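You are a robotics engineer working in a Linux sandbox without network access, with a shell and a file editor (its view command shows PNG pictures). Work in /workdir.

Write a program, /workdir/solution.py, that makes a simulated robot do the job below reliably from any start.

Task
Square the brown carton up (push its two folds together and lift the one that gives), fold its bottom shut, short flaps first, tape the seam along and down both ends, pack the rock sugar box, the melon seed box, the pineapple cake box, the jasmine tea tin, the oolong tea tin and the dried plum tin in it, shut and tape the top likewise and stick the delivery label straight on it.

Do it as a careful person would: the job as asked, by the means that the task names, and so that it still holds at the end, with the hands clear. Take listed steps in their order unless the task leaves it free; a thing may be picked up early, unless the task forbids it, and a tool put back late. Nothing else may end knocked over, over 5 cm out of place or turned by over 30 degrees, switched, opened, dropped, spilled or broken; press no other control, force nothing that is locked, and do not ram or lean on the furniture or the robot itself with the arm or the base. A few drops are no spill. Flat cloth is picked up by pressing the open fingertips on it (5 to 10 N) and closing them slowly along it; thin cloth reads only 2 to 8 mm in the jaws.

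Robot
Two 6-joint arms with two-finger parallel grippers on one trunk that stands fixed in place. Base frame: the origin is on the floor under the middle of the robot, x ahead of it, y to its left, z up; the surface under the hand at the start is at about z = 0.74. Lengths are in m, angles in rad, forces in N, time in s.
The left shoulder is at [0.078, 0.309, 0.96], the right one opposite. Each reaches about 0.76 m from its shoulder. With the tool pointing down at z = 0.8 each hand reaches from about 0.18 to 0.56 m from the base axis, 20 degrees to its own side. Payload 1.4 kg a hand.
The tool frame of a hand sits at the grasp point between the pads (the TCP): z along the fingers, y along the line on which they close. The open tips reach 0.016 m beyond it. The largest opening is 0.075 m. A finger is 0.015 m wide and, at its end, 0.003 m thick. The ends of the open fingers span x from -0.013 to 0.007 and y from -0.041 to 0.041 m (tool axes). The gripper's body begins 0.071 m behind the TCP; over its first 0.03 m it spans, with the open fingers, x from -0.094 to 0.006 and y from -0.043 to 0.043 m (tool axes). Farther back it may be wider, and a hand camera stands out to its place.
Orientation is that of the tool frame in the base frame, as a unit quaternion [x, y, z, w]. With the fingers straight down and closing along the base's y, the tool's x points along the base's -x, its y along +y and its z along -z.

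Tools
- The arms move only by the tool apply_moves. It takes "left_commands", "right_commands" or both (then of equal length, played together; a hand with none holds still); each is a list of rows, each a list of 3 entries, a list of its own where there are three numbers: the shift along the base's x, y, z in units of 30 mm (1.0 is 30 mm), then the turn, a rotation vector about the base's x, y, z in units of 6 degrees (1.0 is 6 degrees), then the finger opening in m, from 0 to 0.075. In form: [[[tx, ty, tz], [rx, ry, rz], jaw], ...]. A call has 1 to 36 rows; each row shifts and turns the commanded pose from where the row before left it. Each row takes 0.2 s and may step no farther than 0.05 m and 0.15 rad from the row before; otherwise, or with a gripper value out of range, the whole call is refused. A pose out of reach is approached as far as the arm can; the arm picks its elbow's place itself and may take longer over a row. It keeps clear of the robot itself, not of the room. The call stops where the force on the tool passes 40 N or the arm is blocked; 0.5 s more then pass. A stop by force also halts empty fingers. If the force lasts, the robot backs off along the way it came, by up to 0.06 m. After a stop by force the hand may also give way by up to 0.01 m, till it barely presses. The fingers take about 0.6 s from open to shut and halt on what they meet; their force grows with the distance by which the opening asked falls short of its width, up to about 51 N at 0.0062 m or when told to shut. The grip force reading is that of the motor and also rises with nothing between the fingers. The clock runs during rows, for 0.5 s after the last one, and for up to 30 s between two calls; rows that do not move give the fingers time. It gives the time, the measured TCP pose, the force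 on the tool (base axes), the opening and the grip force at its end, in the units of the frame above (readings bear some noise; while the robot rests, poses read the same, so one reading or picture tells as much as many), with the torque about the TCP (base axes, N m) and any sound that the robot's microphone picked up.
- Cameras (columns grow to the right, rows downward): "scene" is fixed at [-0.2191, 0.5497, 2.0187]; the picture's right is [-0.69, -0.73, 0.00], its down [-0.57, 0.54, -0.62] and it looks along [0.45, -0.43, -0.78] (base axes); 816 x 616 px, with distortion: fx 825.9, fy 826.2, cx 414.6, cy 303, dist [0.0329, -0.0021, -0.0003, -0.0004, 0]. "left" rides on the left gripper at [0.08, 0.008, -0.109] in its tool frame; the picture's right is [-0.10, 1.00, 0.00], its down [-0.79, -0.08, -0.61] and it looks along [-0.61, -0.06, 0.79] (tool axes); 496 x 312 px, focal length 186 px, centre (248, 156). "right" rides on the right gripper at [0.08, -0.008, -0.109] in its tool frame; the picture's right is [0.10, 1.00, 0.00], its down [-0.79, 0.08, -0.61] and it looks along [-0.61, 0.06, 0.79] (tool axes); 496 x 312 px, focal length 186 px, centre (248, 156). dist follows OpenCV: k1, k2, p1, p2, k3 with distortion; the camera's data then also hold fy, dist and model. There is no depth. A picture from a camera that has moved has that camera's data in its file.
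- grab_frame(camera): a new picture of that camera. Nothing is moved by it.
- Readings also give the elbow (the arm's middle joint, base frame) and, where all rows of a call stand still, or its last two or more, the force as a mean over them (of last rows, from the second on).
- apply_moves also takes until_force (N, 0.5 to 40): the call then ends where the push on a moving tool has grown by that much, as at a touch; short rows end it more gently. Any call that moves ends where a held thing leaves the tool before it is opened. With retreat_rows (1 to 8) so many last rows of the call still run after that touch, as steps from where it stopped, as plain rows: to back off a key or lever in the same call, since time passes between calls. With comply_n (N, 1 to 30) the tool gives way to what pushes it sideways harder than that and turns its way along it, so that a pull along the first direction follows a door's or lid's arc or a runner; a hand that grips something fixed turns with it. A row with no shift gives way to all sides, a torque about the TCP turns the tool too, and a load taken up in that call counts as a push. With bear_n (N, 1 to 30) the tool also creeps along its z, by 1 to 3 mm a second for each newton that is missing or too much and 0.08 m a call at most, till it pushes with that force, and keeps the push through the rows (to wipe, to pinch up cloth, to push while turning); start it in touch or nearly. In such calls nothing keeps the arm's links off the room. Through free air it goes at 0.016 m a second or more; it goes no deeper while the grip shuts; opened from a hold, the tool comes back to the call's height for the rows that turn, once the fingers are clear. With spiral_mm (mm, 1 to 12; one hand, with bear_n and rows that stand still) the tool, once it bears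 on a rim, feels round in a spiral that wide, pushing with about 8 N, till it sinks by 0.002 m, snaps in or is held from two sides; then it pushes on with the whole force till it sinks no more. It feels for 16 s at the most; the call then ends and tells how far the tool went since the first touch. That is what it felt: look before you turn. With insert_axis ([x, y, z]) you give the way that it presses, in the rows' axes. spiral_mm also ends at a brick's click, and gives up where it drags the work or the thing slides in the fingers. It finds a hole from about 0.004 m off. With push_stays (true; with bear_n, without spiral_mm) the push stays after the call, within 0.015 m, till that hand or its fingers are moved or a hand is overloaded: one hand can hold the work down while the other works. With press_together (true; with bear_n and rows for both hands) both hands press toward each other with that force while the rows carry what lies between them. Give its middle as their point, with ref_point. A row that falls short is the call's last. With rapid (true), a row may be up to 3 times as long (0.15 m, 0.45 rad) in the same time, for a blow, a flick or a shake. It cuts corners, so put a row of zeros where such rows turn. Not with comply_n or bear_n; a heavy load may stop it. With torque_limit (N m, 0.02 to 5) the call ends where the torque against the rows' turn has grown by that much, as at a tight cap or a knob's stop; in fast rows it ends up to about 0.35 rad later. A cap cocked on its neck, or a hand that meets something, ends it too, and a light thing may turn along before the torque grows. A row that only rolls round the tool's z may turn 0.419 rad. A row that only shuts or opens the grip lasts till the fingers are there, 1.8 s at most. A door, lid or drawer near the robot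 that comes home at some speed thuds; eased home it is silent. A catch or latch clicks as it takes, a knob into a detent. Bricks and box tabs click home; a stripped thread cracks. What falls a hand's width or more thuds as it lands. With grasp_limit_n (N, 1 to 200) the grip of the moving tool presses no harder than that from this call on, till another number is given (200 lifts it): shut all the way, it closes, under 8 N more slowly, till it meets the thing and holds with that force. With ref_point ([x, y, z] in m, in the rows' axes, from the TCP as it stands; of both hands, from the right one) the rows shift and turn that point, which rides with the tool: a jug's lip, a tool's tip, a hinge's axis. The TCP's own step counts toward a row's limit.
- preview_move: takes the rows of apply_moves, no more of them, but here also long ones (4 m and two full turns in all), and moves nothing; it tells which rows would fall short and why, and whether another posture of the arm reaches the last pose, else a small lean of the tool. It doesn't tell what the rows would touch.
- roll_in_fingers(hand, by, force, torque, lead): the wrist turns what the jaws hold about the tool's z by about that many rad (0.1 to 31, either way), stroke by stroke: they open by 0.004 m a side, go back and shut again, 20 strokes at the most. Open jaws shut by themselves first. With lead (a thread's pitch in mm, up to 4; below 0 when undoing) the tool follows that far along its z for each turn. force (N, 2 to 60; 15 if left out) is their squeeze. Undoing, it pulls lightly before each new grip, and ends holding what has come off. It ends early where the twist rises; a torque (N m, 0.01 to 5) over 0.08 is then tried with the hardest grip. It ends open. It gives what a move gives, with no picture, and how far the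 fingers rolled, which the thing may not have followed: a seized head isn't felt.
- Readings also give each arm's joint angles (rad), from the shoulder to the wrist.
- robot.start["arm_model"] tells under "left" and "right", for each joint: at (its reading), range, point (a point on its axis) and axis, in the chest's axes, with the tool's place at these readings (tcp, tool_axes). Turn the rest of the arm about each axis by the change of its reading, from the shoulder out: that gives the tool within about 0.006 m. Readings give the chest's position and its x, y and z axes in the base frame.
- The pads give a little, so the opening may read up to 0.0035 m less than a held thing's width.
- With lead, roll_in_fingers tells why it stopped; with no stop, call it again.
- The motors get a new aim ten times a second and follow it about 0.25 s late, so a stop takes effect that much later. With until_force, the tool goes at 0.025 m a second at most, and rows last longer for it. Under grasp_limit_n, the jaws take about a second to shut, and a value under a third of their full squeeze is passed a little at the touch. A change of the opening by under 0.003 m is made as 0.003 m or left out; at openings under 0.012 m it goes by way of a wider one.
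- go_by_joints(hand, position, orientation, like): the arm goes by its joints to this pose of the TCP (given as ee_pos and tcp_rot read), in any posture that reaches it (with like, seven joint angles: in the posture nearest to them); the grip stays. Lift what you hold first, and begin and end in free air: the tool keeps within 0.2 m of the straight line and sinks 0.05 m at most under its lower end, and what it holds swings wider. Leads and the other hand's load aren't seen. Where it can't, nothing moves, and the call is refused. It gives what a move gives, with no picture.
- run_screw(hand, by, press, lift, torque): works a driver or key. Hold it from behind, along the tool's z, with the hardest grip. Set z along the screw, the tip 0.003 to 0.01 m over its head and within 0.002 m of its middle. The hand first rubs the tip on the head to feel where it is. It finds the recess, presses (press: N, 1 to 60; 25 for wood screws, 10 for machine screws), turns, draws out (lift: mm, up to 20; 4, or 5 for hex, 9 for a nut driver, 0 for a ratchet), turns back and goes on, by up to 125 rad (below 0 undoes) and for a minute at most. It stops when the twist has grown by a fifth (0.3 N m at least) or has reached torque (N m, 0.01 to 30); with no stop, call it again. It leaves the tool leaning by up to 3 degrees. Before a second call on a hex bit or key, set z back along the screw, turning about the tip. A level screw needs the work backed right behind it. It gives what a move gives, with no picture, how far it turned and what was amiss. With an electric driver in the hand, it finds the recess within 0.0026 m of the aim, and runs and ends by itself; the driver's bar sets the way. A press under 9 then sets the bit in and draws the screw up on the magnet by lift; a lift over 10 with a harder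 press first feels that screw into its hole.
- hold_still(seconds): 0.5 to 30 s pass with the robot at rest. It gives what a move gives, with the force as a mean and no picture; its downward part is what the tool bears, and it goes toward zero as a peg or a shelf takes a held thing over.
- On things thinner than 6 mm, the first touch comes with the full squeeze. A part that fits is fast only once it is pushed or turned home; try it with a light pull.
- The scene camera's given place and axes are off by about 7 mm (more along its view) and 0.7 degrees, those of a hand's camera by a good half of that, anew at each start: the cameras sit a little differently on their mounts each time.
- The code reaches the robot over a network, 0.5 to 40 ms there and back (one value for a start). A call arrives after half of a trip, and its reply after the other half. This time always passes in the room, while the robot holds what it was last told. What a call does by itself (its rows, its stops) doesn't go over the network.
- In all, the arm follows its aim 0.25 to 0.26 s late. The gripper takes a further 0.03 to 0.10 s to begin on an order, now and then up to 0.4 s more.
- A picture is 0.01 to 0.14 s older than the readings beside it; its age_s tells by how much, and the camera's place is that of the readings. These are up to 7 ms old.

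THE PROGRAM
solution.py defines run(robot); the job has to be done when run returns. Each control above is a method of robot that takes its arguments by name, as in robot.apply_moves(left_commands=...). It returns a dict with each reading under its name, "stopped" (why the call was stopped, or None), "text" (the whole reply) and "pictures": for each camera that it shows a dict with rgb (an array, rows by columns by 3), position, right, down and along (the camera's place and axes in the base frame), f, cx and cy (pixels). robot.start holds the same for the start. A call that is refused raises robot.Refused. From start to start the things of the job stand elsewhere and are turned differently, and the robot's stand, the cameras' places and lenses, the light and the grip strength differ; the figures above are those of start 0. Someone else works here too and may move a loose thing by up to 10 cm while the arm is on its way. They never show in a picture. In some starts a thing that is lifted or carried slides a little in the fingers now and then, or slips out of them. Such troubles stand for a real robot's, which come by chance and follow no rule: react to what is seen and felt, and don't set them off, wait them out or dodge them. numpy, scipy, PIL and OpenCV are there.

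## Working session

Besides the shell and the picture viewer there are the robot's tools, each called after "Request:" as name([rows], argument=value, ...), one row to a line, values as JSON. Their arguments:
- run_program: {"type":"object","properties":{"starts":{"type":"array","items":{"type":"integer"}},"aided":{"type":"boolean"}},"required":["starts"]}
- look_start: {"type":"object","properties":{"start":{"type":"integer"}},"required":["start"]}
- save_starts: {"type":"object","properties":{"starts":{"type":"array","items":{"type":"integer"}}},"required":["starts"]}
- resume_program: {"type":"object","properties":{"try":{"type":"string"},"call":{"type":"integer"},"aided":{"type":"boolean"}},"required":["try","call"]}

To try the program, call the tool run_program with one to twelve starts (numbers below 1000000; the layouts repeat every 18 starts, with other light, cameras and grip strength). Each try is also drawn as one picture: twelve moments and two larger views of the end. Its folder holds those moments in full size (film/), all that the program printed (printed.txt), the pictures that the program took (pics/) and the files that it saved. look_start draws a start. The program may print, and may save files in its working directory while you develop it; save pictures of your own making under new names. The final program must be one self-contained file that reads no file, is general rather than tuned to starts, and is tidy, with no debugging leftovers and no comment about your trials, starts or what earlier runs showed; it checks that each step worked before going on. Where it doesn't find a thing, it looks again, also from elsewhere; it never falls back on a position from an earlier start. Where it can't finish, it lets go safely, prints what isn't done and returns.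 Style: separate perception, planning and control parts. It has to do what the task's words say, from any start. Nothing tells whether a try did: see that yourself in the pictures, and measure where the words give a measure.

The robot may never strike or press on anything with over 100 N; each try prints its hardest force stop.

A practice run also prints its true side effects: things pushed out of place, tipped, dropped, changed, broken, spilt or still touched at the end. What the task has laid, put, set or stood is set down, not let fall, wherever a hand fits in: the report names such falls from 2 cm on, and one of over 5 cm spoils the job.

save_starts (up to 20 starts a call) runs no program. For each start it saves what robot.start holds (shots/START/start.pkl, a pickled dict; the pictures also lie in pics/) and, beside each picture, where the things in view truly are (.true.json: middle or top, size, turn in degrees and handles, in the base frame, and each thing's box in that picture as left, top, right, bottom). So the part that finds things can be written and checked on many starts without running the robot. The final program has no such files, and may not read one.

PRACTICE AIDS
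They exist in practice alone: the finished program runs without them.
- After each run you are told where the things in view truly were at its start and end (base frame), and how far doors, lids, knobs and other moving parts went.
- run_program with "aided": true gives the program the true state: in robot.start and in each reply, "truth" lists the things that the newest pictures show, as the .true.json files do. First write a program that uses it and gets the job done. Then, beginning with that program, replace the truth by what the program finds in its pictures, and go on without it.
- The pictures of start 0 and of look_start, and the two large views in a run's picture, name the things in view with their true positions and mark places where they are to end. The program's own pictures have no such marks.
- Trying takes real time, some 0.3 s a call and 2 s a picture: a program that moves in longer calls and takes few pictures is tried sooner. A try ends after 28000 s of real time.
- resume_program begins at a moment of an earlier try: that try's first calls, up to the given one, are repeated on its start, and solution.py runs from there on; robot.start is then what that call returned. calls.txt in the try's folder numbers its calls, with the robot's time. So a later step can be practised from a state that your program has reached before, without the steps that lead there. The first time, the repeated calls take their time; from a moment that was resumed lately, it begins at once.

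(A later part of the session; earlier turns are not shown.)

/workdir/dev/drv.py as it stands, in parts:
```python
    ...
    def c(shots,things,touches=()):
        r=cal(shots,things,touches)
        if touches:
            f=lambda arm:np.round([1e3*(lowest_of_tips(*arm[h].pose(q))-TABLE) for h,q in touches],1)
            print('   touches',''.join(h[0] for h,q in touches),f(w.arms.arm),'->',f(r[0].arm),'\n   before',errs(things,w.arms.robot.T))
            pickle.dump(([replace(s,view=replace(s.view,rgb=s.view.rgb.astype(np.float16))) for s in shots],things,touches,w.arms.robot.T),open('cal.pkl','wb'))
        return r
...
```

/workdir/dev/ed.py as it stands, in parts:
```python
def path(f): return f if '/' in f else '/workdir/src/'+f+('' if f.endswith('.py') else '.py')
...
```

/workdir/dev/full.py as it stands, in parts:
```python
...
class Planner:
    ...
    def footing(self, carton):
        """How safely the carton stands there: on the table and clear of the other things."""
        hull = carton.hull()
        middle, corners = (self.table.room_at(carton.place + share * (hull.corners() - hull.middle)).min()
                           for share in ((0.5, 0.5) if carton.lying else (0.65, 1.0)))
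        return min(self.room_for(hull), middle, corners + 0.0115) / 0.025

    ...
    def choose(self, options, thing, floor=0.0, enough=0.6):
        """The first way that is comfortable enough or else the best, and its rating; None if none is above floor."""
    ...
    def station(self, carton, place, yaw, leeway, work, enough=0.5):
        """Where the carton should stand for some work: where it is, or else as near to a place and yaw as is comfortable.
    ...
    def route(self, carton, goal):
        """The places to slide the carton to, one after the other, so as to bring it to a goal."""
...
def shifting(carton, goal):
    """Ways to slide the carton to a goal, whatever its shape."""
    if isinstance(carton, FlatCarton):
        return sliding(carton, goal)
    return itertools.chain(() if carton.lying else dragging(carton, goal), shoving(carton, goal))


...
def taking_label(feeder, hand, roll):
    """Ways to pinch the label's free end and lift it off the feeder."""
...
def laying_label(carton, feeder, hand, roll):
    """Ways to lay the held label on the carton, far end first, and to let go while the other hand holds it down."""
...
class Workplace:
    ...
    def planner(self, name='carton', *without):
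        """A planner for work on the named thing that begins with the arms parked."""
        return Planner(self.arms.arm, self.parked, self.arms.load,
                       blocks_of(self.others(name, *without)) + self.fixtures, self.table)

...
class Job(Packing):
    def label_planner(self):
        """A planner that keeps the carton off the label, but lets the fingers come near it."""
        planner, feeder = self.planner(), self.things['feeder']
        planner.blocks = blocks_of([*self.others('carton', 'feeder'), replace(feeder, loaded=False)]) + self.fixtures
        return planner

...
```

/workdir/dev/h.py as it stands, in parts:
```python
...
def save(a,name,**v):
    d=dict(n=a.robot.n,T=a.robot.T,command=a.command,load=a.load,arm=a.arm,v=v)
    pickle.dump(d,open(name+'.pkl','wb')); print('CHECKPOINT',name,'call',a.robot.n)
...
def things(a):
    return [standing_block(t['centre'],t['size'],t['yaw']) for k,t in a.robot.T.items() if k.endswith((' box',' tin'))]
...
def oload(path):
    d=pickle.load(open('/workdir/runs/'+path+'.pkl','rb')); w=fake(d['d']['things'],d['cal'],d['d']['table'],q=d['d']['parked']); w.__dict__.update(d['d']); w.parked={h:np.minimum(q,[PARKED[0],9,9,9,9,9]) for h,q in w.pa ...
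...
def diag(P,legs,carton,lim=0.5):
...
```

Request:
run_program(starts=[0], aided=true)

```text
start 0: the program ran to its end; ended at 15 s after 13 calls; force stops 0; side effects: none; picture: runs/117_start0/film.png
truly, at the start (base frame, m): brown carton middle [0.411, -0.158, 0.742], turned -86.0 degrees; rock sugar box middle [0.603, 0.145, 0.758], turned 8.0 degrees; brown carton inside top [0.366, -0.162, 0.818], turned -86.0 degrees; melon seed box middle [0.45, 0.15, 0.759], turned 157.0 degrees; pineapple cake box middle [0.66, -0.007, 0.755], turned -118.0 degrees; jasmine tea tin middle [0.34, 0.171, 0.76], turned -101.0 degrees; oolong tea tin middle [0.47, 0.046, 0.76], turned 104.0 degrees; dried plum tin middle [0.544, 0.015, 0.757], turned -81.0 degrees; delivery label middle [0.629, -0.14, 0.815], turned -90.0 degrees; brown carton front bottom flap middle [0.322, -0.165, 0.742], turned to 0.0 degrees (shut 90.0, open 0.0); brown carton left bottom flap middle [0.324, -0.13, 0.748], turned to 0.0 degrees (shut 90.0, open 0.0); brown carton back bottom flap middle [0.333, -0.314, 0.751], turned to 0.0 degrees (shut 90.0, open 0.0); brown carton left wall middle [0.408, -0.123, 0.748], turned to 2.0 degrees (shut 90.0, open 0.0); brown carton back wall middle [0.422, -0.308, 0.751], turned to 178.0 degrees (shut 90.0, open 0.0); brown carton front top flap middle [0.5, -0.152, 0.742], turned to 0.0 degrees (shut 90.0, open 0.0); brown carton left top flap middle [0.493, -0.117, 0.748], turned to 0.0 degrees (shut 90.0, open 0.0)
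truly, at the end (base frame, m): brown carton middle [0.411, -0.158, 0.742], turned -86.0 degrees; rock sugar box middle [0.603, 0.145, 0.758], turned 8.0 degrees; brown carton inside top [0.366, -0.162, 0.818], turned -86.0 degrees; melon seed box middle [0.45, 0.15, 0.759], turned 157.0 degrees; pineapple cake box middle [0.66, -0.007, 0.755], turned -118.0 degrees; jasmine tea tin middle [0.34, 0.171, 0.76], turned -101.0 degrees; oolong tea tin middle [0.47, 0.046, 0.76], turned 104.0 degrees; dried plum tin middle [0.544, 0.015, 0.757], turned -81.0 degrees; delivery label middle [0.629, -0.14, 0.815], turned -90.0 degrees; carton leaflet middle [0.822, -0.473, 0.873], turned -92.0 degrees; label feeder middle [0.655, -0.14, 0.777], turned -90.0 degrees; brown carton back top flap middle [0.511, -0.301, 0.751], turned to 0.0 degrees (shut 90.0, open 0.0); brown carton front top flap middle [0.5, -0.152, 0.742], turned to 0.0 degrees (shut 90.0, open 0.0); brown carton left top flap middle [0.493, -0.117, 0.748], turned to 0.0 degrees (shut 90.0, open 0.0); brown carton back wall middle [0.422, -0.308, 0.751], turned to 178.0 degrees (shut 90.0, open 0.0)
truly, parts that move: brown carton front bottom flap turns from 90 (shut) to 0 (open) degrees: 0 at the start, 0 to 0 on the way, 0 at the end; brown carton left bottom flap turns from 90 (shut) to 0 (open) degrees: 0 at the start, 0 to 0 on the way, 0 at the end; brown carton back bottom flap turns from 90 (shut) to 0 (open) degrees: 0 at the start, 0 to 0 on the way, 0 at the end; brown carton left wall turns from 90 (shut) to 0 (open) degrees: 2 at the start, 2 to 2 on the way, 2 at the end; brown carton back wall turns from 90 (shut) to 0 (open) degrees: 178 at the start, 178 to 178 on the way, 178 at the end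; brown carton front top flap turns from 90 (shut) to 0 (open) degrees: 0 at the start, 0 to 0 on the way, 0 at the end; brown carton left top flap turns from 90 (shut) to 0 (open) degrees: 0 at the start, 0 to 0 on the way, 0 at the end; brown carton back top flap turns from 90 (shut) to 0 (open) degrees: 0 at the start, 0 to 0 on the way, 0 at the end
out [ 467. -207.  955.] cmd [ 338. -206.  955.] [12. 46. 46. 87. 90. 12.] ['arm can: row 4 (row 4: joint 4 at its end (1 is at the shoulder); short by 0.029 m and 0.0 rad)']
zero [ 467. -207.  955.] cmd [ 338. -206.  955.] [12. 46. 46. 87. 90. 12.] []
back 80 [ 390. -210.  952.] cmd [ 338. -206.  955.] [14. 25. 80. 74. 90. 14.] []
out [ 468. -207.  955.] cmd [ 338. -206.  955.] [12. 46. 45. 88. 90. 12.] ['arm can: row 3 (row 3: joint 4 at its end (1 is at the shoulder); short by 0.039 m and 0.0 rad)']
sync [ 468. -207.  956.] cmd [ 338. -206.  955.] [12. 47. 45. 88. 90. 12.] []
0.7000000000000002
back 80 [ 390. -207.  955.] cmd [ 468. -207.  956.] [14. 25. 80. 74. 90. 14.] []
q [ 668. -296. 1098.] cmd [ 670. -300. 1100.] [ 0. 28. 69. 12. 90.  0.] []
0.8 0.0201 [ 736. -299.  795.] cmd [ 726. -300.  766.] [ 0. 71. 48.  9. 90. -0.] []
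0.6 0.0083 [ 767. -300.  842.] cmd [ 771. -300.  849.] [ 0. 73. 37. 10. 90.  0.] []
0.5 0.0043 [ 786. -300.  890.] cmd [ 787. -300.  893.] [ 0. 74. 31. 10. 90.  0.] []
0.42 0.0021 [ 793. -298.  919.] cmd [ 796. -300.  930.] [ 0. 73. 28.  9. 90. -0.] []
0.36 0.0009 [ 799. -300.  951.] cmd [ 802. -300.  958.] [ 0. 72. 27.  8. 90.  0.] []
0.3 0.0002 [ 804. -300.  981.] cmd [ 805. -300.  986.] [ 0. 72. 23.  8. 90.  0.] []
```

```bash
cd /workdir; head -60 runs/114_start64/log.txt | cut -c1-230
```

```text
   at leg 1 of 2 [299 -45 742] y-90 t0 sh2 B 0 -0 0 0 T 0 -0 0 0 [-8.  1.  4.] 0.0
Trying again: stopped in row 8 (left hand): the force on the tool passed its limit at 40 N (the readings are from after the stop).
   recover at call 49 [299 -45 742] y-90 t0 sh2 B 0 -0 0 0 T 0 -0 0 0
   saw [300 -42 740] y-90 sh0  | true [299 -45 742] y-90 t0 sh2 B 0 -0 0 0 T 0 -0 0 0
   at leg 1 of 2 [299 -45 742] y-90 t0 sh2 B 0 -0 0 0 T 0 -0 0 0 [-10.   3.   3.] 0.0
Trying again: stopped in row 8 (left hand): the force on the tool passed its limit at 40 N (the readings are from after the stop).
   recover at call 106 [299 -45 742] y-90 t0 sh2 B 0 -0 0 0 T 0 -0 0 0
   saw [297 -42 740] y-90 sh0  | true [299 -45 742] y-90 t0 sh2 B 0 -0 0 0 T 0 -0 0 0
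   touches llrrr [-1.6 -2.7 -3.1 -3.3 -1.5] -> [-1.7 -2.7 -3.  -3.1 -1.4] 
   before cart(-3,-3,-0) gun(-3,2,-0) feed(-1,-0,0) melo(-1,-2,-0) pine(-0,-1,-0) jasm(-1,-1,0) oolo(-0,-1,0) drie(-0,-1,0) rock(-1,-1,0)
0 survey call 178 cpu 70 cart(-3,-3,-0) gun(-3,2,-0) feed(-1,-0,0) melo(-1,-2,-0) pine(-0,-1,-0) jasm(-1,-1,0) oolo(-0,-1,0) drie(-0,-1,0) rock(-0,-1,0)
   4 [319 -87 743] y-72 t1 sh2 B 0 -0 -0 0 T 0 -0 0 0 l e[ 1 -3 -1] F[ 0  0 -1] r e[0 2 0] F[-2  0 -1]
   saw [317 -84 740] y-72 sh0  | true [319 -86 742] y-72 t0 sh2 B 0 -0 -0 0 T 0 -0 0 0
   4 [ 351 -100  744] y-76 t1 sh2 B 0 0 -0 0 T 0 -0 0 0 l e[ 1  1 -1] F[-1  0 -3] r e[ 2 -4 -1] F[ 1 -1 -7]
   saw [346 -98 740] y-74 sh0  | true [349 -99 742] y-75 t0 sh2 B 0 0 -0 0 T 0 -0 0 0
   3 [349 -99 742] y-75 t0 sh2 B 0 0 0 0 T 0 -0 0 0 r e[-1 -1  0] F[ 0  0 -3]
   5 [343 -90 743] y-76 t1 sh71 B 0 0 0 0 T 0 -0 0 0 l e[-4  0  0] F[ 1 -4 -5] r e[-6 -7 -4] F[ -1   6 -10]
   6 [344 -90 742] y-75 t0 sh23 B 0 0 0 0 T 0 -0 0 0 l e[-3  0 -1] F[ 2 -4 -5] r e[ 0  4 -2] F[1 0 0]
   8 [344 -90 742] y-75 t0 sh20 B 0 0 0 0 T 0 -0 0 0 r e[ 2 -1  3] F[ 0  0 -1]
   9 [344 -91 743] y-76 t1 sh96 B 0 0 0 0 T 0 -0 0 0 l e[-4  1 -1] F[ 1 -3 -6] r e[-4 -4 -2] F[  0   2 -11]
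   11 [ 342 -102  742] y-75 t0 sh97 B 0 0 0 0 T 0 -0 0 0 r e[-5 -9  2] F[  1   3 -12]
   12 [ 342 -104  742] y-75 t0 sh92 B 0 0 0 0 T 0 -0 0 0 r e[ 2  1 -3] F[1 0 1]
   saw [ 341 -104  742] y-75 sh92 1 4 -2 2 | true [ 342 -104  742] y-75 t0 sh92 B 0 0 1 0 T 0 -0 0 0
1 square_up call 231 cpu 15 [ 342 -104  742] y-75 t0 sh92 B 0 0 1 0 T 0 -0 0 0
   3 [ 337 -143  743] y-83 t1 sh71 B 0 0 1 0 T 0 -0 0 0 l e[-2 -5  8] F[ 1 -5 -1] r e[-2  7  0] F[-1  4  1]
   saw [ 334 -143  742] y-84 sh73 0 5 -3 2 | true [ 336 -143  742] y-84 t0 sh72 B 0 0 1 0 T 0 -0 0 0
Trying again: no way to move the carton.
   recover at call 242 [ 336 -143  742] y-84 t0 sh72 B 0 0 1 0 T 0 -0 0 0
   saw [ 334 -142  742] y-83 sh73 0 5 -4 3 | true [ 336 -143  742] y-84 t0 sh72 B 0 0 1 0 T 0 -0 0 0
   3 [ 333 -152  742] y-86 t0 sh72 B 0 0 1 0 T 0 -0 0 0 l e[-1 -5  8] F[ 1 -5 -2] r e[0 5 1] F[-1  5  1]
   saw [ 331 -152  742] y-87 sh73 0 2 -5 2 | true [ 332 -152  742] y-87 t0 sh72 B 0 0 1 0 T 0 -0 0 0
   3 [ 377 -169  742] y-87 t0 sh72 B 0 0 1 0 T 0 -0 0 0 l e[-2 -6 10] F[ 2 -6 -2] r e[-1  5  1] F[2 4 0]
   saw [ 375 -168  742] y-87 sh73 1 4 -5 -0 | true [ 378 -169  742] y-87 t0 sh72 B 0 0 1 0 T 0 -0 0 0
   3 [ 386 -169  742] y-84 t0 sh71 B 0 0 1 0 T 0 -0 0 0 l e[-2 -7 11] F[ 1 -4 -2] r e[1 5 2] F[0 4 0]
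   saw [ 384 -169  742] y-84 sh73 0 5 -4 2 | true [ 385 -168  742] y-84 t0 sh72 B 0 0 1 0 T 0 -0 0 0
   3 [ 386 -168  742] y-84 t0 sh72 B 0 0 1 0 T 0 -0 0 0 l e[-3 -6  9] F[ 1 -5 -1] r e[1 6 0] F[-1  4  1]
   saw [ 384 -168  742] y-85 sh72 0 2 -4 2 | true [ 385 -168  742] y-85 t0 sh72 B 0 0 1 0 T 0 -0 0 0
Trying again: no way to roll the carton.
   recover at call 293 [ 385 -168  742] y-85 t0 sh72 B 0 0 1 0 T 0 -0 0 0
   saw [ 384 -167  742] y-85 sh72 1 -2 -5 3 | true [ 385 -168  742] y-85 t0 sh72 B 0 0 1 0 T 0 -0 0 0
   3 [ 383 -169  742] y-87 t0 sh72 B 0 0 1 0 T 0 -0 0 0 l e[-3 -6  9] F[ 2 -5 -1] r e[ 1  4 -1] F[-1  5  0]
   saw [ 381 -169  742] y-88 sh73 -0 -1 -5 2 | true [ 382 -169  742] y-88 t0 sh72 B 0 0 1 0 T 0 -0 0 0
   3 [ 389 -168  743] y-85 t1 sh71 B 0 0 1 0 T 0 -0 0 0 l e[-1 -7 12] F[ 1 -4 -1] r e[0 5 1] F[1 4 0]
   saw [ 387 -168  742] y-85 sh73 0 -1 -5 2 | true [ 388 -168  742] y-85 t0 sh72 B 0 0 1 0 T 0 -0 0 0
   3 [ 389 -169  742] y-85 t0 sh72 B 0 0 1 0 T 0 -0 0 0 l e[-2 -7 11] F[ 2 -6 -1] r e[0 5 0] F[-1  4  0]
   saw [ 385 -168  742] y-86 sh73 -1 -1 -5 2 | true [ 386 -169  742] y-86 t0 sh72 B 0 0 1 0 T 0 -0 0 0
   4 [ 296 -197  867] y-82 t90 sh86 B 0 0 1 0 T 0 -0 0 0 l e[-8 -5 -1] F[ 2 -7  0] r e[-2  7  3] F[ 0  6 -1]
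   saw [ 295 -192  866] y-83 sh86 0 0 -0 1 | true [ 297 -197  866] y-82 t90 sh86 B 0 0 1 0 T 0 -0 1 0
2 stand_up call 349 cpu 20 [ 297 -197  866] y-82 t90 sh86 B 0 0 1 0 T 0 -0 1 0
   6 [ 297 -197  867] y-82 t90 sh86 B 0 0 -2 0 T 0 -0 -0 0 r e[1 0 1] F[0 1 0]
   9 [ 298 -197  866] y-82 t90 sh87 B 0 82 -2 0 T 0 -0 -1 0 r e[ 0  1 -2] F[1 0 0]
   saw [ 295 -194  866] y-83 sh87 -0 81 -2 0 | true [ 297 -197  866] y-82 t90 sh87 B 0 82 -1 0 T 0 -0 -0 0
   6 [ 297 -197  866] y-82 t90 sh87 B 0 82 -2 0 T 0 -0 -0 0 l e[-1  2  2] F[-1  0 -1]
   9 [ 300 -197  866] y-83 t90 sh92 B 96 82 -2 0 T 0 -0 -0 0 l e[ 1  1 -4] F[ 0  0 -1]
   saw [ 296 -197  866] y-83 sh92 82 83 -1 -1 | true [ 300 -197  866] y-83 t90 sh92 B 95 82 -1 0 T 0 -0 -2 0
3 fold_short_flaps call 392 cpu 2 [ 300 -197  866] y-83 t90 sh92 B 95 82 -1 0 T 0 -0 -2 0
   3 [ 376 -237  867] y-55 t90 sh88 B 95 82 -1 0 T 0 -0 -2 0 l e[ 2 -5  9] F[ 3 -4  0] r e[-3  2  2] F[-1  3  0]
   saw [ 372 -238  866] y-54 sh88 89 82 0 -1 | true [ 376 -237  866] y-55 t90 sh88 B 95 82 -1 0 T 0 -0 -1 0
   5 [ 374 -240  866] y-54 t90 sh87 B 95 95 -1 -1 T 0 -0 -1 0 r e[ 0  2 -3] F[ 0  0 -1]
   6 [ 374 -240  866] y-54 t90 sh87 B 95 95 -1 -0 T 0 -0 -1 0 l e[-2  0 -1] F[ 0 -2 -8]
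```

View /workdir/runs/114_start64/film.png

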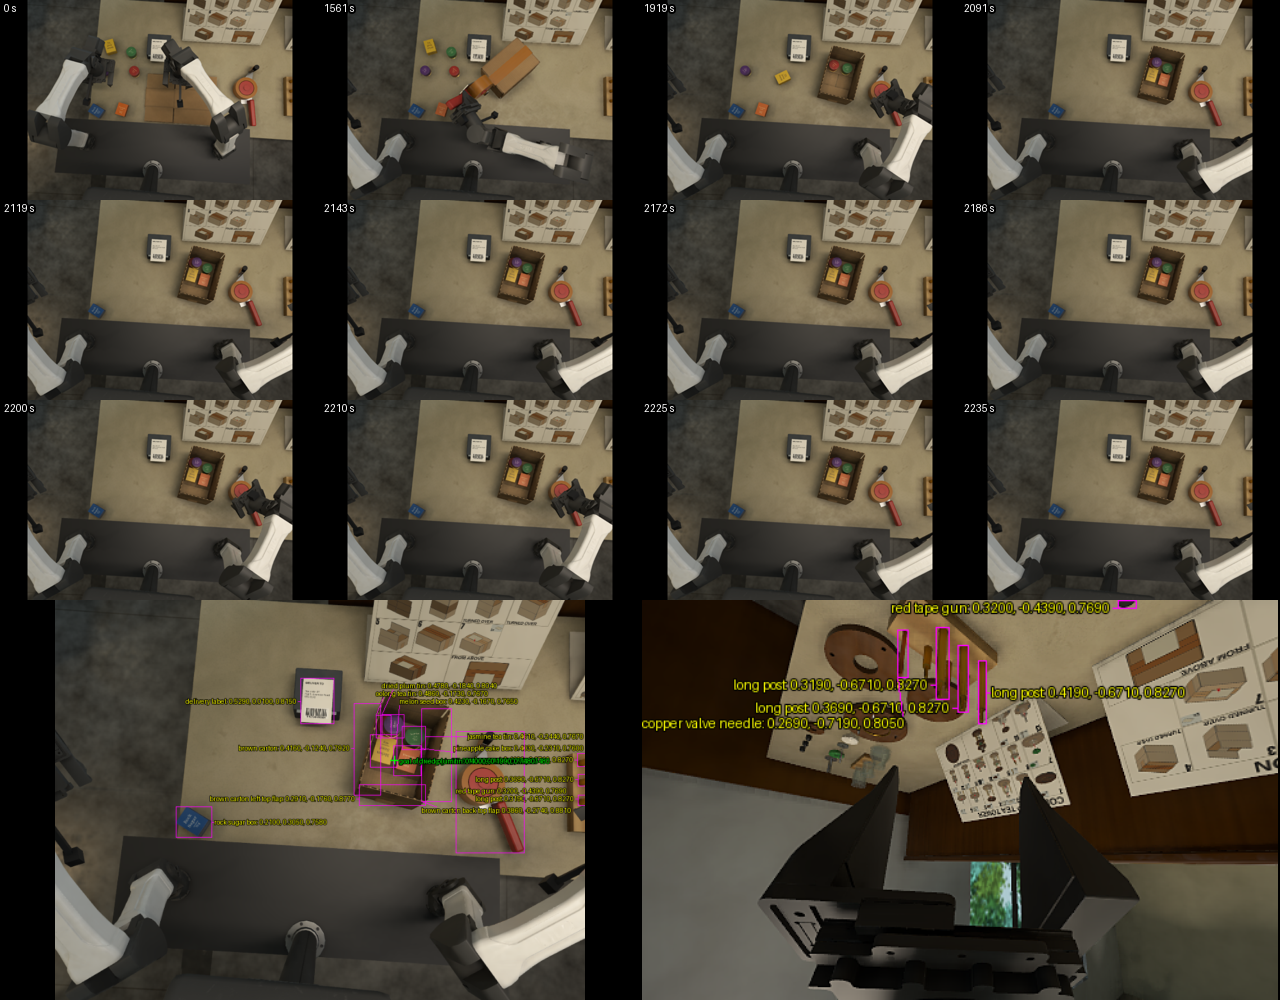

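```bash
cd /workdir; for s in 54 55 56 57 58 59 60 61 62 63 65; do echo "== $s"; sed -n '/^0 survey/,/^1 square/p' runs/114_start$s/log.txt | grep -E "^   (5|6|9|11|12) |at leg|Trying" | cut -c1-150 | sed -E 's/ B .* T [-0-9]+ [-0-9]+ [-0-9]+ [-0-9]+//' ; done
```

```text
== 54
   5 [373 -89 743] y-94 t1 sh72 l e[-2 -1  0] F[ 0 -3 -4] r e[-5 -4 -3] F[ 0  5 -9]
   6 [374 -89 742] y-94 t0 sh24 l e[-2 -1 -1] F[ 0 -3 -3] r e[0 1 1] F[ 0 -1  0]
   9 [374 -89 743] y-94 t1 sh94 l e[-1  0  0] F[ 0  1 -1] r e[-6 -7  0] F[  0   3 -13]
   11 [372 -99 742] y-94 t0 sh135 r e[-6 -9  3] F[  1   2 -10]
   12 [ 372 -101  742] y-94 t0 sh92 r e[ 0  0 -3] F[ 0 -1  1]
== 55
   5 [ 410 -114  743] y-103 t1 sh74 l e[-5 -2  0] F[ 0 -4 -4] r e[-3  0 -4] F[  1   5 -10]
   6 [ 411 -114  742] y-103 t0 sh25 l e[-6 -2 -1] F[ 2 -3 -4] r e[ 1  4 -3] F[1 0 1]
   9 [ 411 -115  743] y-103 t1 sh98 l e[-4 -1  0] F[-1 -1 -2] r e[-5  0 -2] F[  1   2 -13]
   11 [ 408 -124  742] y-103 t0 sh135 r e[-9 -7  2] F[  2   3 -11]
   12 [ 407 -126  742] y-103 t0 sh92 r e[-1  2 -7] F[0 0 0]
== 56
   5 [ 414 -126  743] y-100 t1 sh73 l e[-4  1  0] F[ 0 -5 -5] r e[-9 -3 -3] F[  2   6 -12]
   6 [ 415 -126  742] y-99 t0 sh24 l e[-4  0  0] F[ 0 -3 -7] r e[-1 -1 -2] F[ 1 -1  0]
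   9 [ 415 -127  743] y-100 t1 sh97 l e[-4  2  0] F[ 0  0 -3] r e[-5 -4 -3] F[  1   1 -12]
   11 [ 412 -137  742] y-99 t0 sh135 r e[-6 -9  2] F[  3   3 -11]
   12 [ 409 -143  742] y-98 t0 sh92 r e[-1 -2 -5] F[0 0 1]
== 57
Trying again: the rock sugar box is not between the fingers.
   at leg 5 of 13 [ 396 -169  742] y-99 t0 sh2 [-11. -18.   4.] [ -22.  -91. -134.] 0.0 0.0
Trying again: stopped in row 9 (left hand): the force on the tool passed its limit at 40 N (the readings are from after the stop).
   5 [ 379 -214  742] y-93 t0 sh2 l e[ -7 -10  -1] F[ 1  2 -2] r e[-11   9 -16] F[0 0 0]
   6 [ 379 -214  742] y-93 t0 sh2 l e[-6 -7 -1] F[ 1  0 -1] r e[ 3 -2  0] F[2 0 0]
   at leg 9 of 13 [ 379 -214  742] y-93 t0 sh2 [-11. -25.   5.] [ -40. -103.  -88.] 0.0 0.0646
Trying again: stopped in row 10 (left hand): the force on the tool passed its limit at 40 N (the readings are from after the stop).
   5 [ 381 -199  743] y-94 t1 sh71 l e[-1  1 -1] F[ 0 -5 -6] r e[-7 -4 -3] F[  1   6 -11]
   6 [ 382 -199  742] y-94 t0 sh23 l e[-1  1 -1] F[ 0 -5 -7] r e[3 1 2] F[ 0 -1  0]
   9 [ 382 -200  743] y-94 t1 sh94 l e[-1  1  0] F[ 1 -1 -6] r e[-4 -5 -1] F[  1   3 -12]
   11 [ 378 -212  742] y-93 t0 sh135 r e[-7 -9  2] F[  3   3 -13]
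   12 [ 376 -218  742] y-92 t0 sh92 r e[ 1 -1  0] F[ 1 -1  0]
== 58
   5 [ 373 -114  743] y-96 t1 sh72 l e[-4  1  0] F[ 0 -2 -2] r e[-9 -1 -3] F[  1   5 -10]
   6 [ 373 -114  742] y-96 t0 sh24 l e[-5  1 -1] F[ 1 -2 -5] r e[ 0  1 -2] F[ 0 -1  0]
   9 [ 373 -114  743] y-96 t1 sh94 l e[-4  2 -1] F[ 0  0 -2] r e[-6 -5 -2] F[  1   3 -12]
   11 [ 368 -126  742] y-96 t0 sh135 r e[-7 -9  2] F[  2   3 -12]
   12 [ 366 -132  742] y-95 t0 sh92 r e[ 0 -2 -5] F[ 0 -2  0]
== 59
   5 [ 376 -145  742] y-90 t0 sh2 l e[-13 -12   0] F[ 0  1 -1] r e[-25  11 -18] F[0 0 0]
   6 [ 376 -145  742] y-90 t0 sh2 l e[-12 -10  -1] F[ 0  0 -2] r e[2 1 1] F[1 0 0]
   at leg 9 of 13 [ 376 -145  742] y-90 t0 sh2 [-10.  -5.  -0.] [-43. -23. -38.] 0.0 0.0648
Trying again: the right hand is not where it should be.
   5 [ 376 -139  743] y-91 t0 sh72 l e[-4 -2  1] F[ 0 -3 -4] r e[-5 -3 -4] F[-1  5 -8]
   6 [ 378 -138  742] y-90 t0 sh24 l e[-4 -1  0] F[ 1 -4 -4] r e[2 2 2] F[ 2 -1  0]
   9 [ 375 -138  744] y-88 t1 sh96 l e[-3  0  1] F[ 0  0 -4] r e[-5 -4  0] F[  0   2 -12]
   11 [ 375 -151  742] y-88 t0 sh135 r e[ -8 -10   3] F[  1   3 -12]
   12 [ 374 -155  742] y-88 t0 sh92 r e[ 0  1 -3] F[1 1 0]
== 60
   5 [ 431 -128  743] y-96 t0 sh72 l e[-4 -2  0] F[-1 -3 -4] r e[-8 -2 -3] F[ 1  5 -9]
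   6 [ 433 -128  742] y-95 t0 sh24 l e[-4 -1 -1] F[ 0 -3 -4] r e[0 2 0] F[ 1 -1  0]
   9 [ 433 -129  743] y-95 t1 sh94 l e[-3 -1  0] F[ 0  0 -3] r e[-8 -7  0] F[  0   2 -12]
   11 [ 431 -139  742] y-94 t0 sh135 r e[-9 -9  2] F[  1   3 -11]
   12 [ 430 -142  742] y-94 t0 sh92 r e[-1  1 -5] F[1 0 2]
== 61
   5 [ 398 -125  742] y-100 t0 sh74 l e[-4 -2  0] F[-1 -3 -4] r e[-4 -1 -3] F[ 0  5 -9]
   6 [ 398 -125  742] y-100 t0 sh25 l e[-4 -2 -1] F[ 0 -3 -4] r e[0 2 0] F[1 0 1]
   9 [ 398 -125  742] y-100 t0 sh96 l e[-4 -2 -1] F[ 1 -1 -3] r e[-6 -6 -1] F[  0   2 -13]
   11 [ 398 -125  742] y-100 t0 sh135 r e[-8 -9  2] F[  1   3 -10]
   12 [ 398 -125  742] y-100 t0 sh92 r e[ 0  0 -4] F[0 0 0]
== 62
   5 [ 412 -123  743] y-98 t1 sh73 l e[-3 -1  1] F[ 0 -4 -5] r e[-13  -3  -3] F[  2   6 -12]
   6 [ 414 -124  742] y-97 t0 sh25 l e[-2 -1  1] F[ 1 -3 -6] r e[-2  0 -2] F[ 0 -1  0]
   9 [ 414 -124  743] y-97 t1 sh96 l e[-2 -1  1] F[ 0  0 -3] r e[-5 -5 -2] F[  1   3 -12]
   11 [ 409 -139  742] y-96 t0 sh135 r e[ -8 -11   2] F[  3   3 -12]
   12 [ 406 -144  742] y-95 t0 sh92 r e[-1  0 -4] F[1 0 1]
== 63
   5 [ 434 -201  743] y-96 t1 sh77 l e[-5  0  1] F[ 0 -4 -5] r e[-20   8 -21] F[ 0  2 -1]
   6 [ 442 -200  742] y-92 t0 sh27 l e[-5  1  0] F[ 0 -3 -4] r e[-1 -1 -2] F[ 1 -1  0]
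   9 [ 443 -200  745] y-93 t3 sh95 l e[-4  3  0] F[ 0 -1 -3] r e[-13  -4  -5] F[  1   2 -14]
   11 [ 443 -212  742] y-92 t0 sh135 r e[ -8 -10  -1] F[  3   3 -12]
   12 [ 442 -218  742] y-91 t0 sh92 r e[-2 -2 -6] F[-1  0  0]
== 65
   5 [373 -99 743] y-96 t1 sh74 l e[-5 -3 -1] F[-1 -3 -4] r e[-4  0 -2] F[  0   5 -10]
   6 [375 -99 742] y-95 t0 sh25 l e[-4 -2 -1] F[ 0 -2 -3] r e[2 3 0] F[0 0 0]
   9 [ 371 -100  744] y-93 t1 sh98 l e[-5 -1 -2] F[ 2 -1 -3] r e[-4 -2 -1] F[  0   1 -12]
   11 [ 370 -109  742] y-93 t0 sh135 r e[-6 -8  3] F[  1   3 -11]
   12 [ 370 -109  742] y-92 t0 sh92 r e[ 3  1 -5] F[ 1 -1  0]
```

```bash
cd /workdir; cat src/f6_label.py; cat dev/dry.py; tail -22 runs/114_start65/log.txt | cut -c1-200
```

```text
# ======================================================================================
# Planning: the label
# ======================================================================================

LABEL_HELD = 0.017      # of its length, between the fingers
LABEL_CARRIED = TABLE + 0.2


def label_grasp(feeder, roll, pitch=22):
    """The fingers round the label's free end, one over it and one under it."""
    return fingertip(feeder.free_end() + LABEL_HELD * heading(feeder.yaw), aim(feeder.yaw, pitch, roll), jaw=0.035)


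def taking_label(feeder, hand, roll):
    """Ways to pinch the label's free end and lift it off the feeder."""
    for pitch in (22, 14, 30):
        grasp, back = label_grasp(feeder, roll, pitch), -heading(feeder.yaw)
        before, shut = grasp.shifted(0.035 * back), replace(grasp, jaw=0)
        yield [reach(hand, before.shifted(0.02 * back + 0.02 * Z)), move(hand, before, exact=True),
               move(hand, grasp, speed=0.04, exact=True, slack=0.008), move(hand, shut, rows=4),
               move(hand, shut.shifted(0.015 * back + 0.015 * Z), shut.shifted(0.04 * back + 0.06 * Z),
                    shut.shifted(0.04 * back + (LABEL_CARRIED - LABEL_LEVEL) * Z), speed=0.05)]


def laying_label(carton, feeder, hand, roll):
    """Ways to lay the held label on the carton, far end first, and to let go while the other hand holds it down."""
    other = OTHER[hand]
    yaw = carton.yaw + 180 * int(carton.along @ (carton.place - arm_base(hand)) < 0)
    ahead = azimuth(carton.place - arm_base(other))
    start = at_height(feeder.free_end() - 0.02 * heading(feeder.yaw), LABEL_CARRIED)
    for steep, swing, half in itertools.product((70, 55), (0, 40, -40), (-1, 1)):
        middle = label_on(carton, half).place

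        def holding(onward, up, jaw=0.0):
            tip = middle + (onward + LABEL_HELD - LABEL_SIZE[0] / 2) * heading(yaw) + up * Z
            return fingertip(tip, aim(yaw, 26, roll), jaw=jaw)

        def dab(onward, push, up=0.0):
            return pressing(middle + onward * heading(yaw) + up * Z, aim(ahead + swing, steep), push)

        above = holding(0.018, LABEL_CARRIED - middle[2])
        yield [move(hand, *(fingertip(start + t * (above.point - start), aim(feeder.yaw + t * wrap(yaw - feeder.yaw), 26, roll))
                            for t in np.linspace(0, 1, 5))),
               move(hand, holding(0.018, 0.07), exact=True, slack=0.008),
               move(hand, holding(0.017, 0.055), holding(0.008, 0.035), holding(0.002, 0.018), holding(0, 0.007), rows=3),
               reach(other, dab(0.035, 0, 0.06)),
               move(other, dab(0.035, 0, 0.01), dab(0.035, 6), dab(0.035, 6), dab(0.035, 0, 0.01),
                    dab(0.01, 0, 0.01), dab(0.01, 7), rows=3),
               move(hand, holding(0, 0.01, 0.01), rows=4),
               move(hand, holding(-0.03, 0.012, 0.01), holding(-0.045, 0.02, 0.01), holding(-0.045, 0.06, 0.01), speed=0.04),
               move(other, dab(0.01, 0), dab(0.01, 0, 0.06), rows=3)]


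def smoothing(label):
    """Ways to rub the label down in three lanes, with the smooth side of the fingers trailing."""
    for hand, flip, swing in itertools.product((RIGHT, LEFT), (0, 180), (0, 30, -30)):
        onward, aside = heading(label.yaw + flip), heading(label.yaw + flip + 90)

        def at(along, lane, push, up=0.0):
            return pressing(label.place + along * onward + lane * aside + up * Z, aim(label.yaw + flip + swing, 42), push)

        yield [reach(hand, at(0.05, 0, 0, 0.06)),
               *(move(hand, at(0.05, lane, 0, 0.012), at(0.05, lane, 0), at(0.05, lane, 6),
                      *(at(along, lane, 6) for along in np.linspace(0.05, -0.055, 6)),
                      at(-0.052, lane, 0), at(-0.052, lane, 0, 0.015), rows=3) for lane in (0, 0.025, -0.025)),
               move(hand, at(-0.052, -0.025, 0, 0.06))]


"""run steps offline with perfect arms and eyes"""
from drv import *
def dry(w,log=None):
    a=w.arms; w.ratings=[]
    def put(h,q,jaw):
        p,M=ideal_pose(h,q); a.reply.update({h+'_ee_pos':p,h+'_tcp_rot':Rotation.from_matrix(M).as_quat(),h+'_joint angles':np.insert(q,2,0),h+'_width':jaw}); a.command[h]=(p,M,jaw)
    def follow(speed=0,rows=0,**chains):
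        for h,c in chains.items():
            for x in c: a._command_for(h,x)
            put(h,a.arm[h].joints(c[-1].p,c[-1].R)[0],c[-1].jaw)
    a.follow=follow; a.by_joints=lambda h,qs,jaw:put(h,qs[-1],jaw); a.settle=a.wait=lambda *x:None; a.heard=lambda s:True
    perform=w.perform
    w.perform=lambda legs,*n:perform([replace(l,width=None) for l in legs],*n); w.attempt=lambda f,*x,**k:f(*x)
    def take(c):
        w.ratings.append(c.hand[0]+' '+c.good.name.split()[0]+'>'*c.packs); a.load[c.hand]=held(c.good,c.taking[1]); a.go(c.hand,replace(c.taking[0],jaw=0)); return (0,1)
    w.take=take
    def inspect(*g,**k): w.park(); return w.things['carton']
    w.inspect=inspect; w.find=lambda n,*x,**k:w.things[n]; w.refresh=lambda:None
    w.is_taped=lambda:True; w.is_there=lambda g:g.name!='label'; w.see_label=lambda:label_on(w.carton,-1); w.eyes.look=lambda c:None; full.colour_share=lambda *a:0
    m=w.manoeuvre
    def man(options,what,name='carton',floor=0.0):
        options=list(options); c=w.things[name]; r=w.planner(name).choose(options,c)[1]; w.ratings.append(f'{what}@{c.place[0]:.2f},{c.place[1]:.2f},{c.yaw:.0f}={r:.1f}'.replace('the ','').replace('0.','.')); m(options,what,name,floor)
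    def grip(h,jaw,limit=None): put(h,a.joints(h),jaw); return jaw
    a.grip=grip; a.limit_grip=lambda *x:None
    w.manoeuvre=man
    return w
ALL='square_up stand_up fold_short_flaps tape turn_over pack fold_short_flaps tape put_gun_home stick_label'.split()
def load(path):
    if not path.isdigit(): return oload(path.replace('@','087_start'))
    import off; w=off.world(int(path)); w.shapes=[]; w.gun_home=w.things['gun']; return w
def play(path,steps,quiet=False):
    w=dry(load(path)); t0=time.process_time()
    try:
        for s in steps or ALL: n,*x=s.split(); t1=time.process_time(); getattr(w,n)(*x); w.ratings+=[f'{n} {time.process_time()-t1:.0f}s =0']*(time.process_time()-t1>25)
    except Trouble as e: pickle.dump((w.things,w.packed,w.arms.load),open('/tmp/dry_'+path.split('/')[0].split('start')[-1]+'.pkl','wb')); w.ratings.append(f'TROUBLE {e} in {s} '+' < '.join(f.name for f in traceback.extract_tb(e.__traceback__)[:1:-1] if 'full' in f.filename))
    low=lambda r:'TROUBLE' in r or '=' in r and float(r.split('=')[1])<0.25
    print(path,'; '.join(r for r in w.ratings if not quiet or low(r)),f'| n {len(w.ratings)} cpu {time.process_time()-t0:.0f}',flush=True); return w
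def one(s): play(str(s),[],True)
if __name__=='__main__':
    if sys.argv[1]=='all':
        import multiprocessing; multiprocessing.Pool(2).map(one,[int(x) for x in sys.argv[2:]] or range(18),1)
    else: play(sys.argv[1],sys.argv[2:])
   saw [ 396 -255  793] y-55 sh90 90 88 44 46 | true [ 523 -169  792] y-55 t90 sh90 B 90 90 90 90 T 89 86 45 45
   3 [ 501 -123  792] y-53 t90 sh90 B 90 90 90 90 T 89 86 45 45 l e[ 4 -4 11] F[ 2 -3 -1] r e[-2  2 -6] F[-6  7  1]
   saw [ 376 -213  793] y-53 sh90 91 87 44 46 | true [ 500 -123  792] y-53 t90 sh90 B 90 90 90 90 T 89 86 45 45
   3 [ 500 -123  792] y-53 t90 sh90 B 90 90 90 90 T 89 86 45 45 r e[ 1 -5 -1] F[ 1 -1 -2]
   4 [ 500 -123  792] y-53 t90 sh90 B 90 90 90 90 T 90 90 89 89 l e[-2  2 -7] F[  0   1 -10]
   5 [ 500 -123  792] y-53 t90 sh90 B 90 90 90 90 T 90 90 90 90 l e[-3  1 -8] F[ -2   1 -10] r e[ -3  -4 -10] F[2 0 1]
   6 [ 500 -123  792] y-53 t90 sh90 B 90 90 90 90 T 90 90 90 90 r e[ 1 -6 -4] F[-1  0 -6]
   9 [ 500 -123  792] y-53 t90 sh90 B 90 90 90 90 T 90 90 90 90 r e[-1 -4 -2] F[-1  1 -6]
   3 [ 500 -123  792] y-53 t90 sh90 B 90 90 90 90 T 90 90 90 90 l e[-3  4 -9] F[ -1   2 -11] r e[ 0 -8  0] F[ 3 -5 -1]
   saw [ 375 -213  793] y-53 sh90 90 90 90 90 | true [ 500 -123  792] y-53 t90 sh90 B 90 90 90 90 T 90 90 90 90
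8 tape call 888 cpu 54 [ 500 -123  792] y-53 t90 sh90 B 90 90 90 90 T 90 90 90 90
9 put_gun_home call 891 cpu 0 [ 500 -123  792] y-53 t90 sh90 B 90 90 90 90 T 90 90 90 90
Trying again: no way to move the carton.
   recover at call 895 [ 500 -123  792] y-53 t90 sh90 B 90 90 90 90 T 90 90 90 90
   saw [ 375 -213  793] y-53 sh90 90 90 90 90 | true [ 500 -123  792] y-53 t90 sh90 B 90 90 90 90 T 90 90 90 90
Trying again: no way to move the carton.
   recover at call 907 [ 500 -123  792] y-53 t90 sh90 B 90 90 90 90 T 90 90 90 90
   saw [ 375 -213  793] y-53 sh90 90 90 90 90 | true [ 500 -123  792] y-53 t90 sh90 B 90 90 90 90 T 90 90 90 90
Trying again: no way to move the carton.
   recover at call 919 [ 500 -123  792] y-53 t90 sh90 B 90 90 90 90 T 90 90 90 90
   saw [ 375 -212  793] y-53 sh90 90 90 90 90 | true [ 500 -123  792] y-53 t90 sh90 B 90 90 90 90 T 90 90 90 90
TROUBLE in 10 no way to move the carton | manoeuvre:2571 < make_room:2838 < place_for_label:3017 < lay_label:3025 < stick_label:3051 call 931
```

```bash
cd /workdir/dev; export OMP_NUM_THREADS=1; cat > t40.py <<'E'
from dry import *
w=oload('114_start65/9'); c=w.carton; f=w.things['feeder']; print(c.place,c.yaw,f.place,f.yaw,w.things['gun'].place)
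hand,roll=RIGHT,-90
for hand, roll in ((RIGHT, -90), (RIGHT, 90), (LEFT, -90), (LEFT, 90)):
    def work(carton): return [(taking_label(f, hand, roll), carton), (laying_label(carton, f, hand, roll), carton)]
    r=w.planner('feeder', 'carton').choose(taking_label(f, hand, roll), f, 0.15)[1]; print(hand,roll,r)
    if r>0.15:
        try: s=w.label_planner().station(c,vec(0.39, -0.1 - 0.12 * SIDE[hand], TABLE), -90 + 28 * SIDE[hand], 28,work, 0.3)
        except NoRoom: print('no room'); continue
        P=w.planner(); print(s.place,s.yaw,P.footing(s),P.footing(c),[(g.place,g.yaw) for g in P.route(c,s)])
        legs,r=P.choose(shifting(c,s),c,-5); print(r); diag(P,legs,c,0.2)
E
python3 t40.py
```

```text
[ 0.435 -0.166  0.74 ] -52.85864328358971 [ 0.577 -0.088  0.74 ] -0.30591868426124963 [ 0.378 -0.548  0.74 ]
right -90 1.0
[0.3   0.045 0.74 ] -104.0 1.606 0.5715958184257969 [(array([0.3  , 0.045, 0.74 ]), np.float64(-104.0))]
-2.3573089077124068
 leg 3 righta -2.08 #9 allowed; apart 0.149
 leg 3 rightc -2.19 #9 block 27 [0.   0.   0.45] ball 32/44
 leg 4 rightc -2.36 #0 block 39 [0.   0.   0.45] ball 32/44
right 90 0.7807140130476735
[0.345 0.045 0.74 ] -118.0 1.9879999 0.5715958184257969 [(array([0.345, 0.045, 0.74 ]), np.float64(-118.0))]
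-1.685426934474537
 leg 3 rightc -1.36 #8 block 27 [0.   0.   0.45] ball 32/44
 leg 3 righta -0.30 #8 allowed; apart 0.143
 leg 4 rightc -1.69 #0 block 39 [0.   0.   0.45] ball 32/44
left -90 0.5830929623201524
no room
left 90 1.0
[ 0.33 -0.27  0.74] -62.0 1.9879999 0.5715958184257969 [(array([ 0.33, -0.27,  0.74]), np.float64(-62.0))]
-1.3459276190446696
 leg 3 leftc -1.02 #5 block 27 [0.   0.   0.45] ball 32/44
 leg 4 leftc -1.35 #0 block 39 [0.   0.   0.45] ball 32/44
```

```bash
cd /workdir/dev; export OMP_NUM_THREADS=1; cat > t40.py <<'E'
from dry import *
import multiprocessing
w=oload('114_start65/9'); c=w.carton; f=w.things['feeder']
P=w.label_planner(); Q=w.planner()
def go(hr):
    hand,roll=hr; out=[]
    for x in np.arange(0.24,0.5,0.02):
      for y in np.arange(-0.4,0.14,0.02):
        for yaw in range(-150,-20,15):
            s=replace(c,place=vec(x,y,TABLE),yaw=yaw); r=P.footing(s)
            if r<0.1: continue
            a=P.choose(taking_label(f,hand,roll),s,0.1,0.3)
            if not a[0]: continue
            b=P.choose(laying_label(s,f,hand,roll),s,0.1,0.3)
            if not b[0]: continue
            m=Q.choose(shifting(s,s),s,-1,0.3)[1]
            out.append((round(min(r,a[1],b[1],m),2),round(x,2),round(y,2),yaw,round(a[1],2),round(b[1],2),round(m,2)))
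    print(hr,len(out),[tuple(map(float,o)) for o in sorted(out)[::-1][:5]],flush=True)
multiprocessing.Pool(2).map(go,((RIGHT, -90), (RIGHT, 90), (LEFT, -90), (LEFT, 90)),1)
E
time python3 t40.py
```

```text
('right', -90) 19 [(0.42, 0.48, 0.12, -105.0, 0.42, 0.44, 1.0), (0.32, 0.48, 0.12, -120.0, 0.32, 1.0, 1.0), (0.25, 0.42, 0.12, -150.0, 0.42, 0.25, 0.3), (0.17, 0.46, 0.12, -105.0, 0.17, 0.52, 1.0), (0.15, 0.3, 0.12, -90.0, 0.53, 0.15, 1.0)]
('left', -90) 0 []
('right', 90) 301 [(0.57, 0.48, 0.12, -120.0, 0.57, 0.73, 1.0), (0.56, 0.48, 0.12, -75.0, 0.56, 0.73, 1.0), (0.56, 0.48, 0.12, -90.0, 0.56, 0.73, 1.0), (0.56, 0.48, 0.1, -90.0, 0.56, 0.73, 0.73), (0.56, 0.48, 0.1, -105.0, 0.56, 0.73, 1.0)]
('left', 90) 184 [(1.0, 0.46, -0.32, -75.0, 1.0, 1.0, 1.0), (1.0, 0.44, -0.32, -75.0, 1.0, 1.0, 1.0), (0.88, 0.46, -0.32, -60.0, 0.88, 1.0, 0.98), (0.81, 0.48, -0.32, -75.0, 1.0, 1.0, 0.81), (0.74, 0.44, -0.34, -45.0, 1.0, 0.74, 0.8)]
real	1m50.282s
user	2m48.090s
sys	0m0.062s
```

```bash
cd /workdir; cat > /tmp/e1.py <<'E'
import sys; sys.path.insert(0,'/workdir/dev')
from ed import *
E
cat dev/ed.py; ls -d runs/10[0-3]* runs/09[5-9]*; grep -l "163" runs/10[0-3]*/printed.txt runs/096*/log.txt runs/095*/printed.txt
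```

```text
def path(f): return f if '/' in f else '/workdir/src/'+f+('' if f.endswith('.py') else '.py')
def sub(f,a,b):
    f=path(f)
    s=open(f).read(); assert s.count(a)==1,(f,s.count(a),a[:60]); open(f,'w').write(s.replace(a,b))
def cut(f,a,z,b):
    """replace from the start of a up to the start of z (end of file if z is None)"""
    f=path(f)
    s=open(f).read(); assert s.count(a)==1,(f,s.count(a),a[:60]); i=s.index(a); j=len(s) if z is None else s.index(z,i+1); open(f,'w').write(s[:i]+b+s[j:])
runs/095_start29
runs/096_start37
runs/096_start38
runs/096_start39
runs/096_start41
runs/096_start42
runs/096_start43
runs/096_start45
runs/096_start47
runs/097_start47
runs/098_start42
runs/099_start45
runs/100_start42
runs/101_start42
runs/102_start42
runs/103_start38
```

```bash
cd /workdir; python3 - <<'E'
from PIL import Image
import glob
ims=[]
for r in ('095_start29','096_start38','096_start42','101_start42','102_start42','110_start53'):
    f=sorted(glob.glob(f'runs/{r}/film/*'))
    f=[x for x in f if 'scene' in x or True]
    im=Image.open(f'runs/{r}/film.png'); ims.append(im.crop((55,600,585,1000)))
W=Image.new('RGB',(1590,800))
for i,im in enumerate(ims): W.paste(im,(530*(i%3),400*(i//3)))
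W.resize((1490,750)).save('v/a.png')
E
```

```text
(no output)
```

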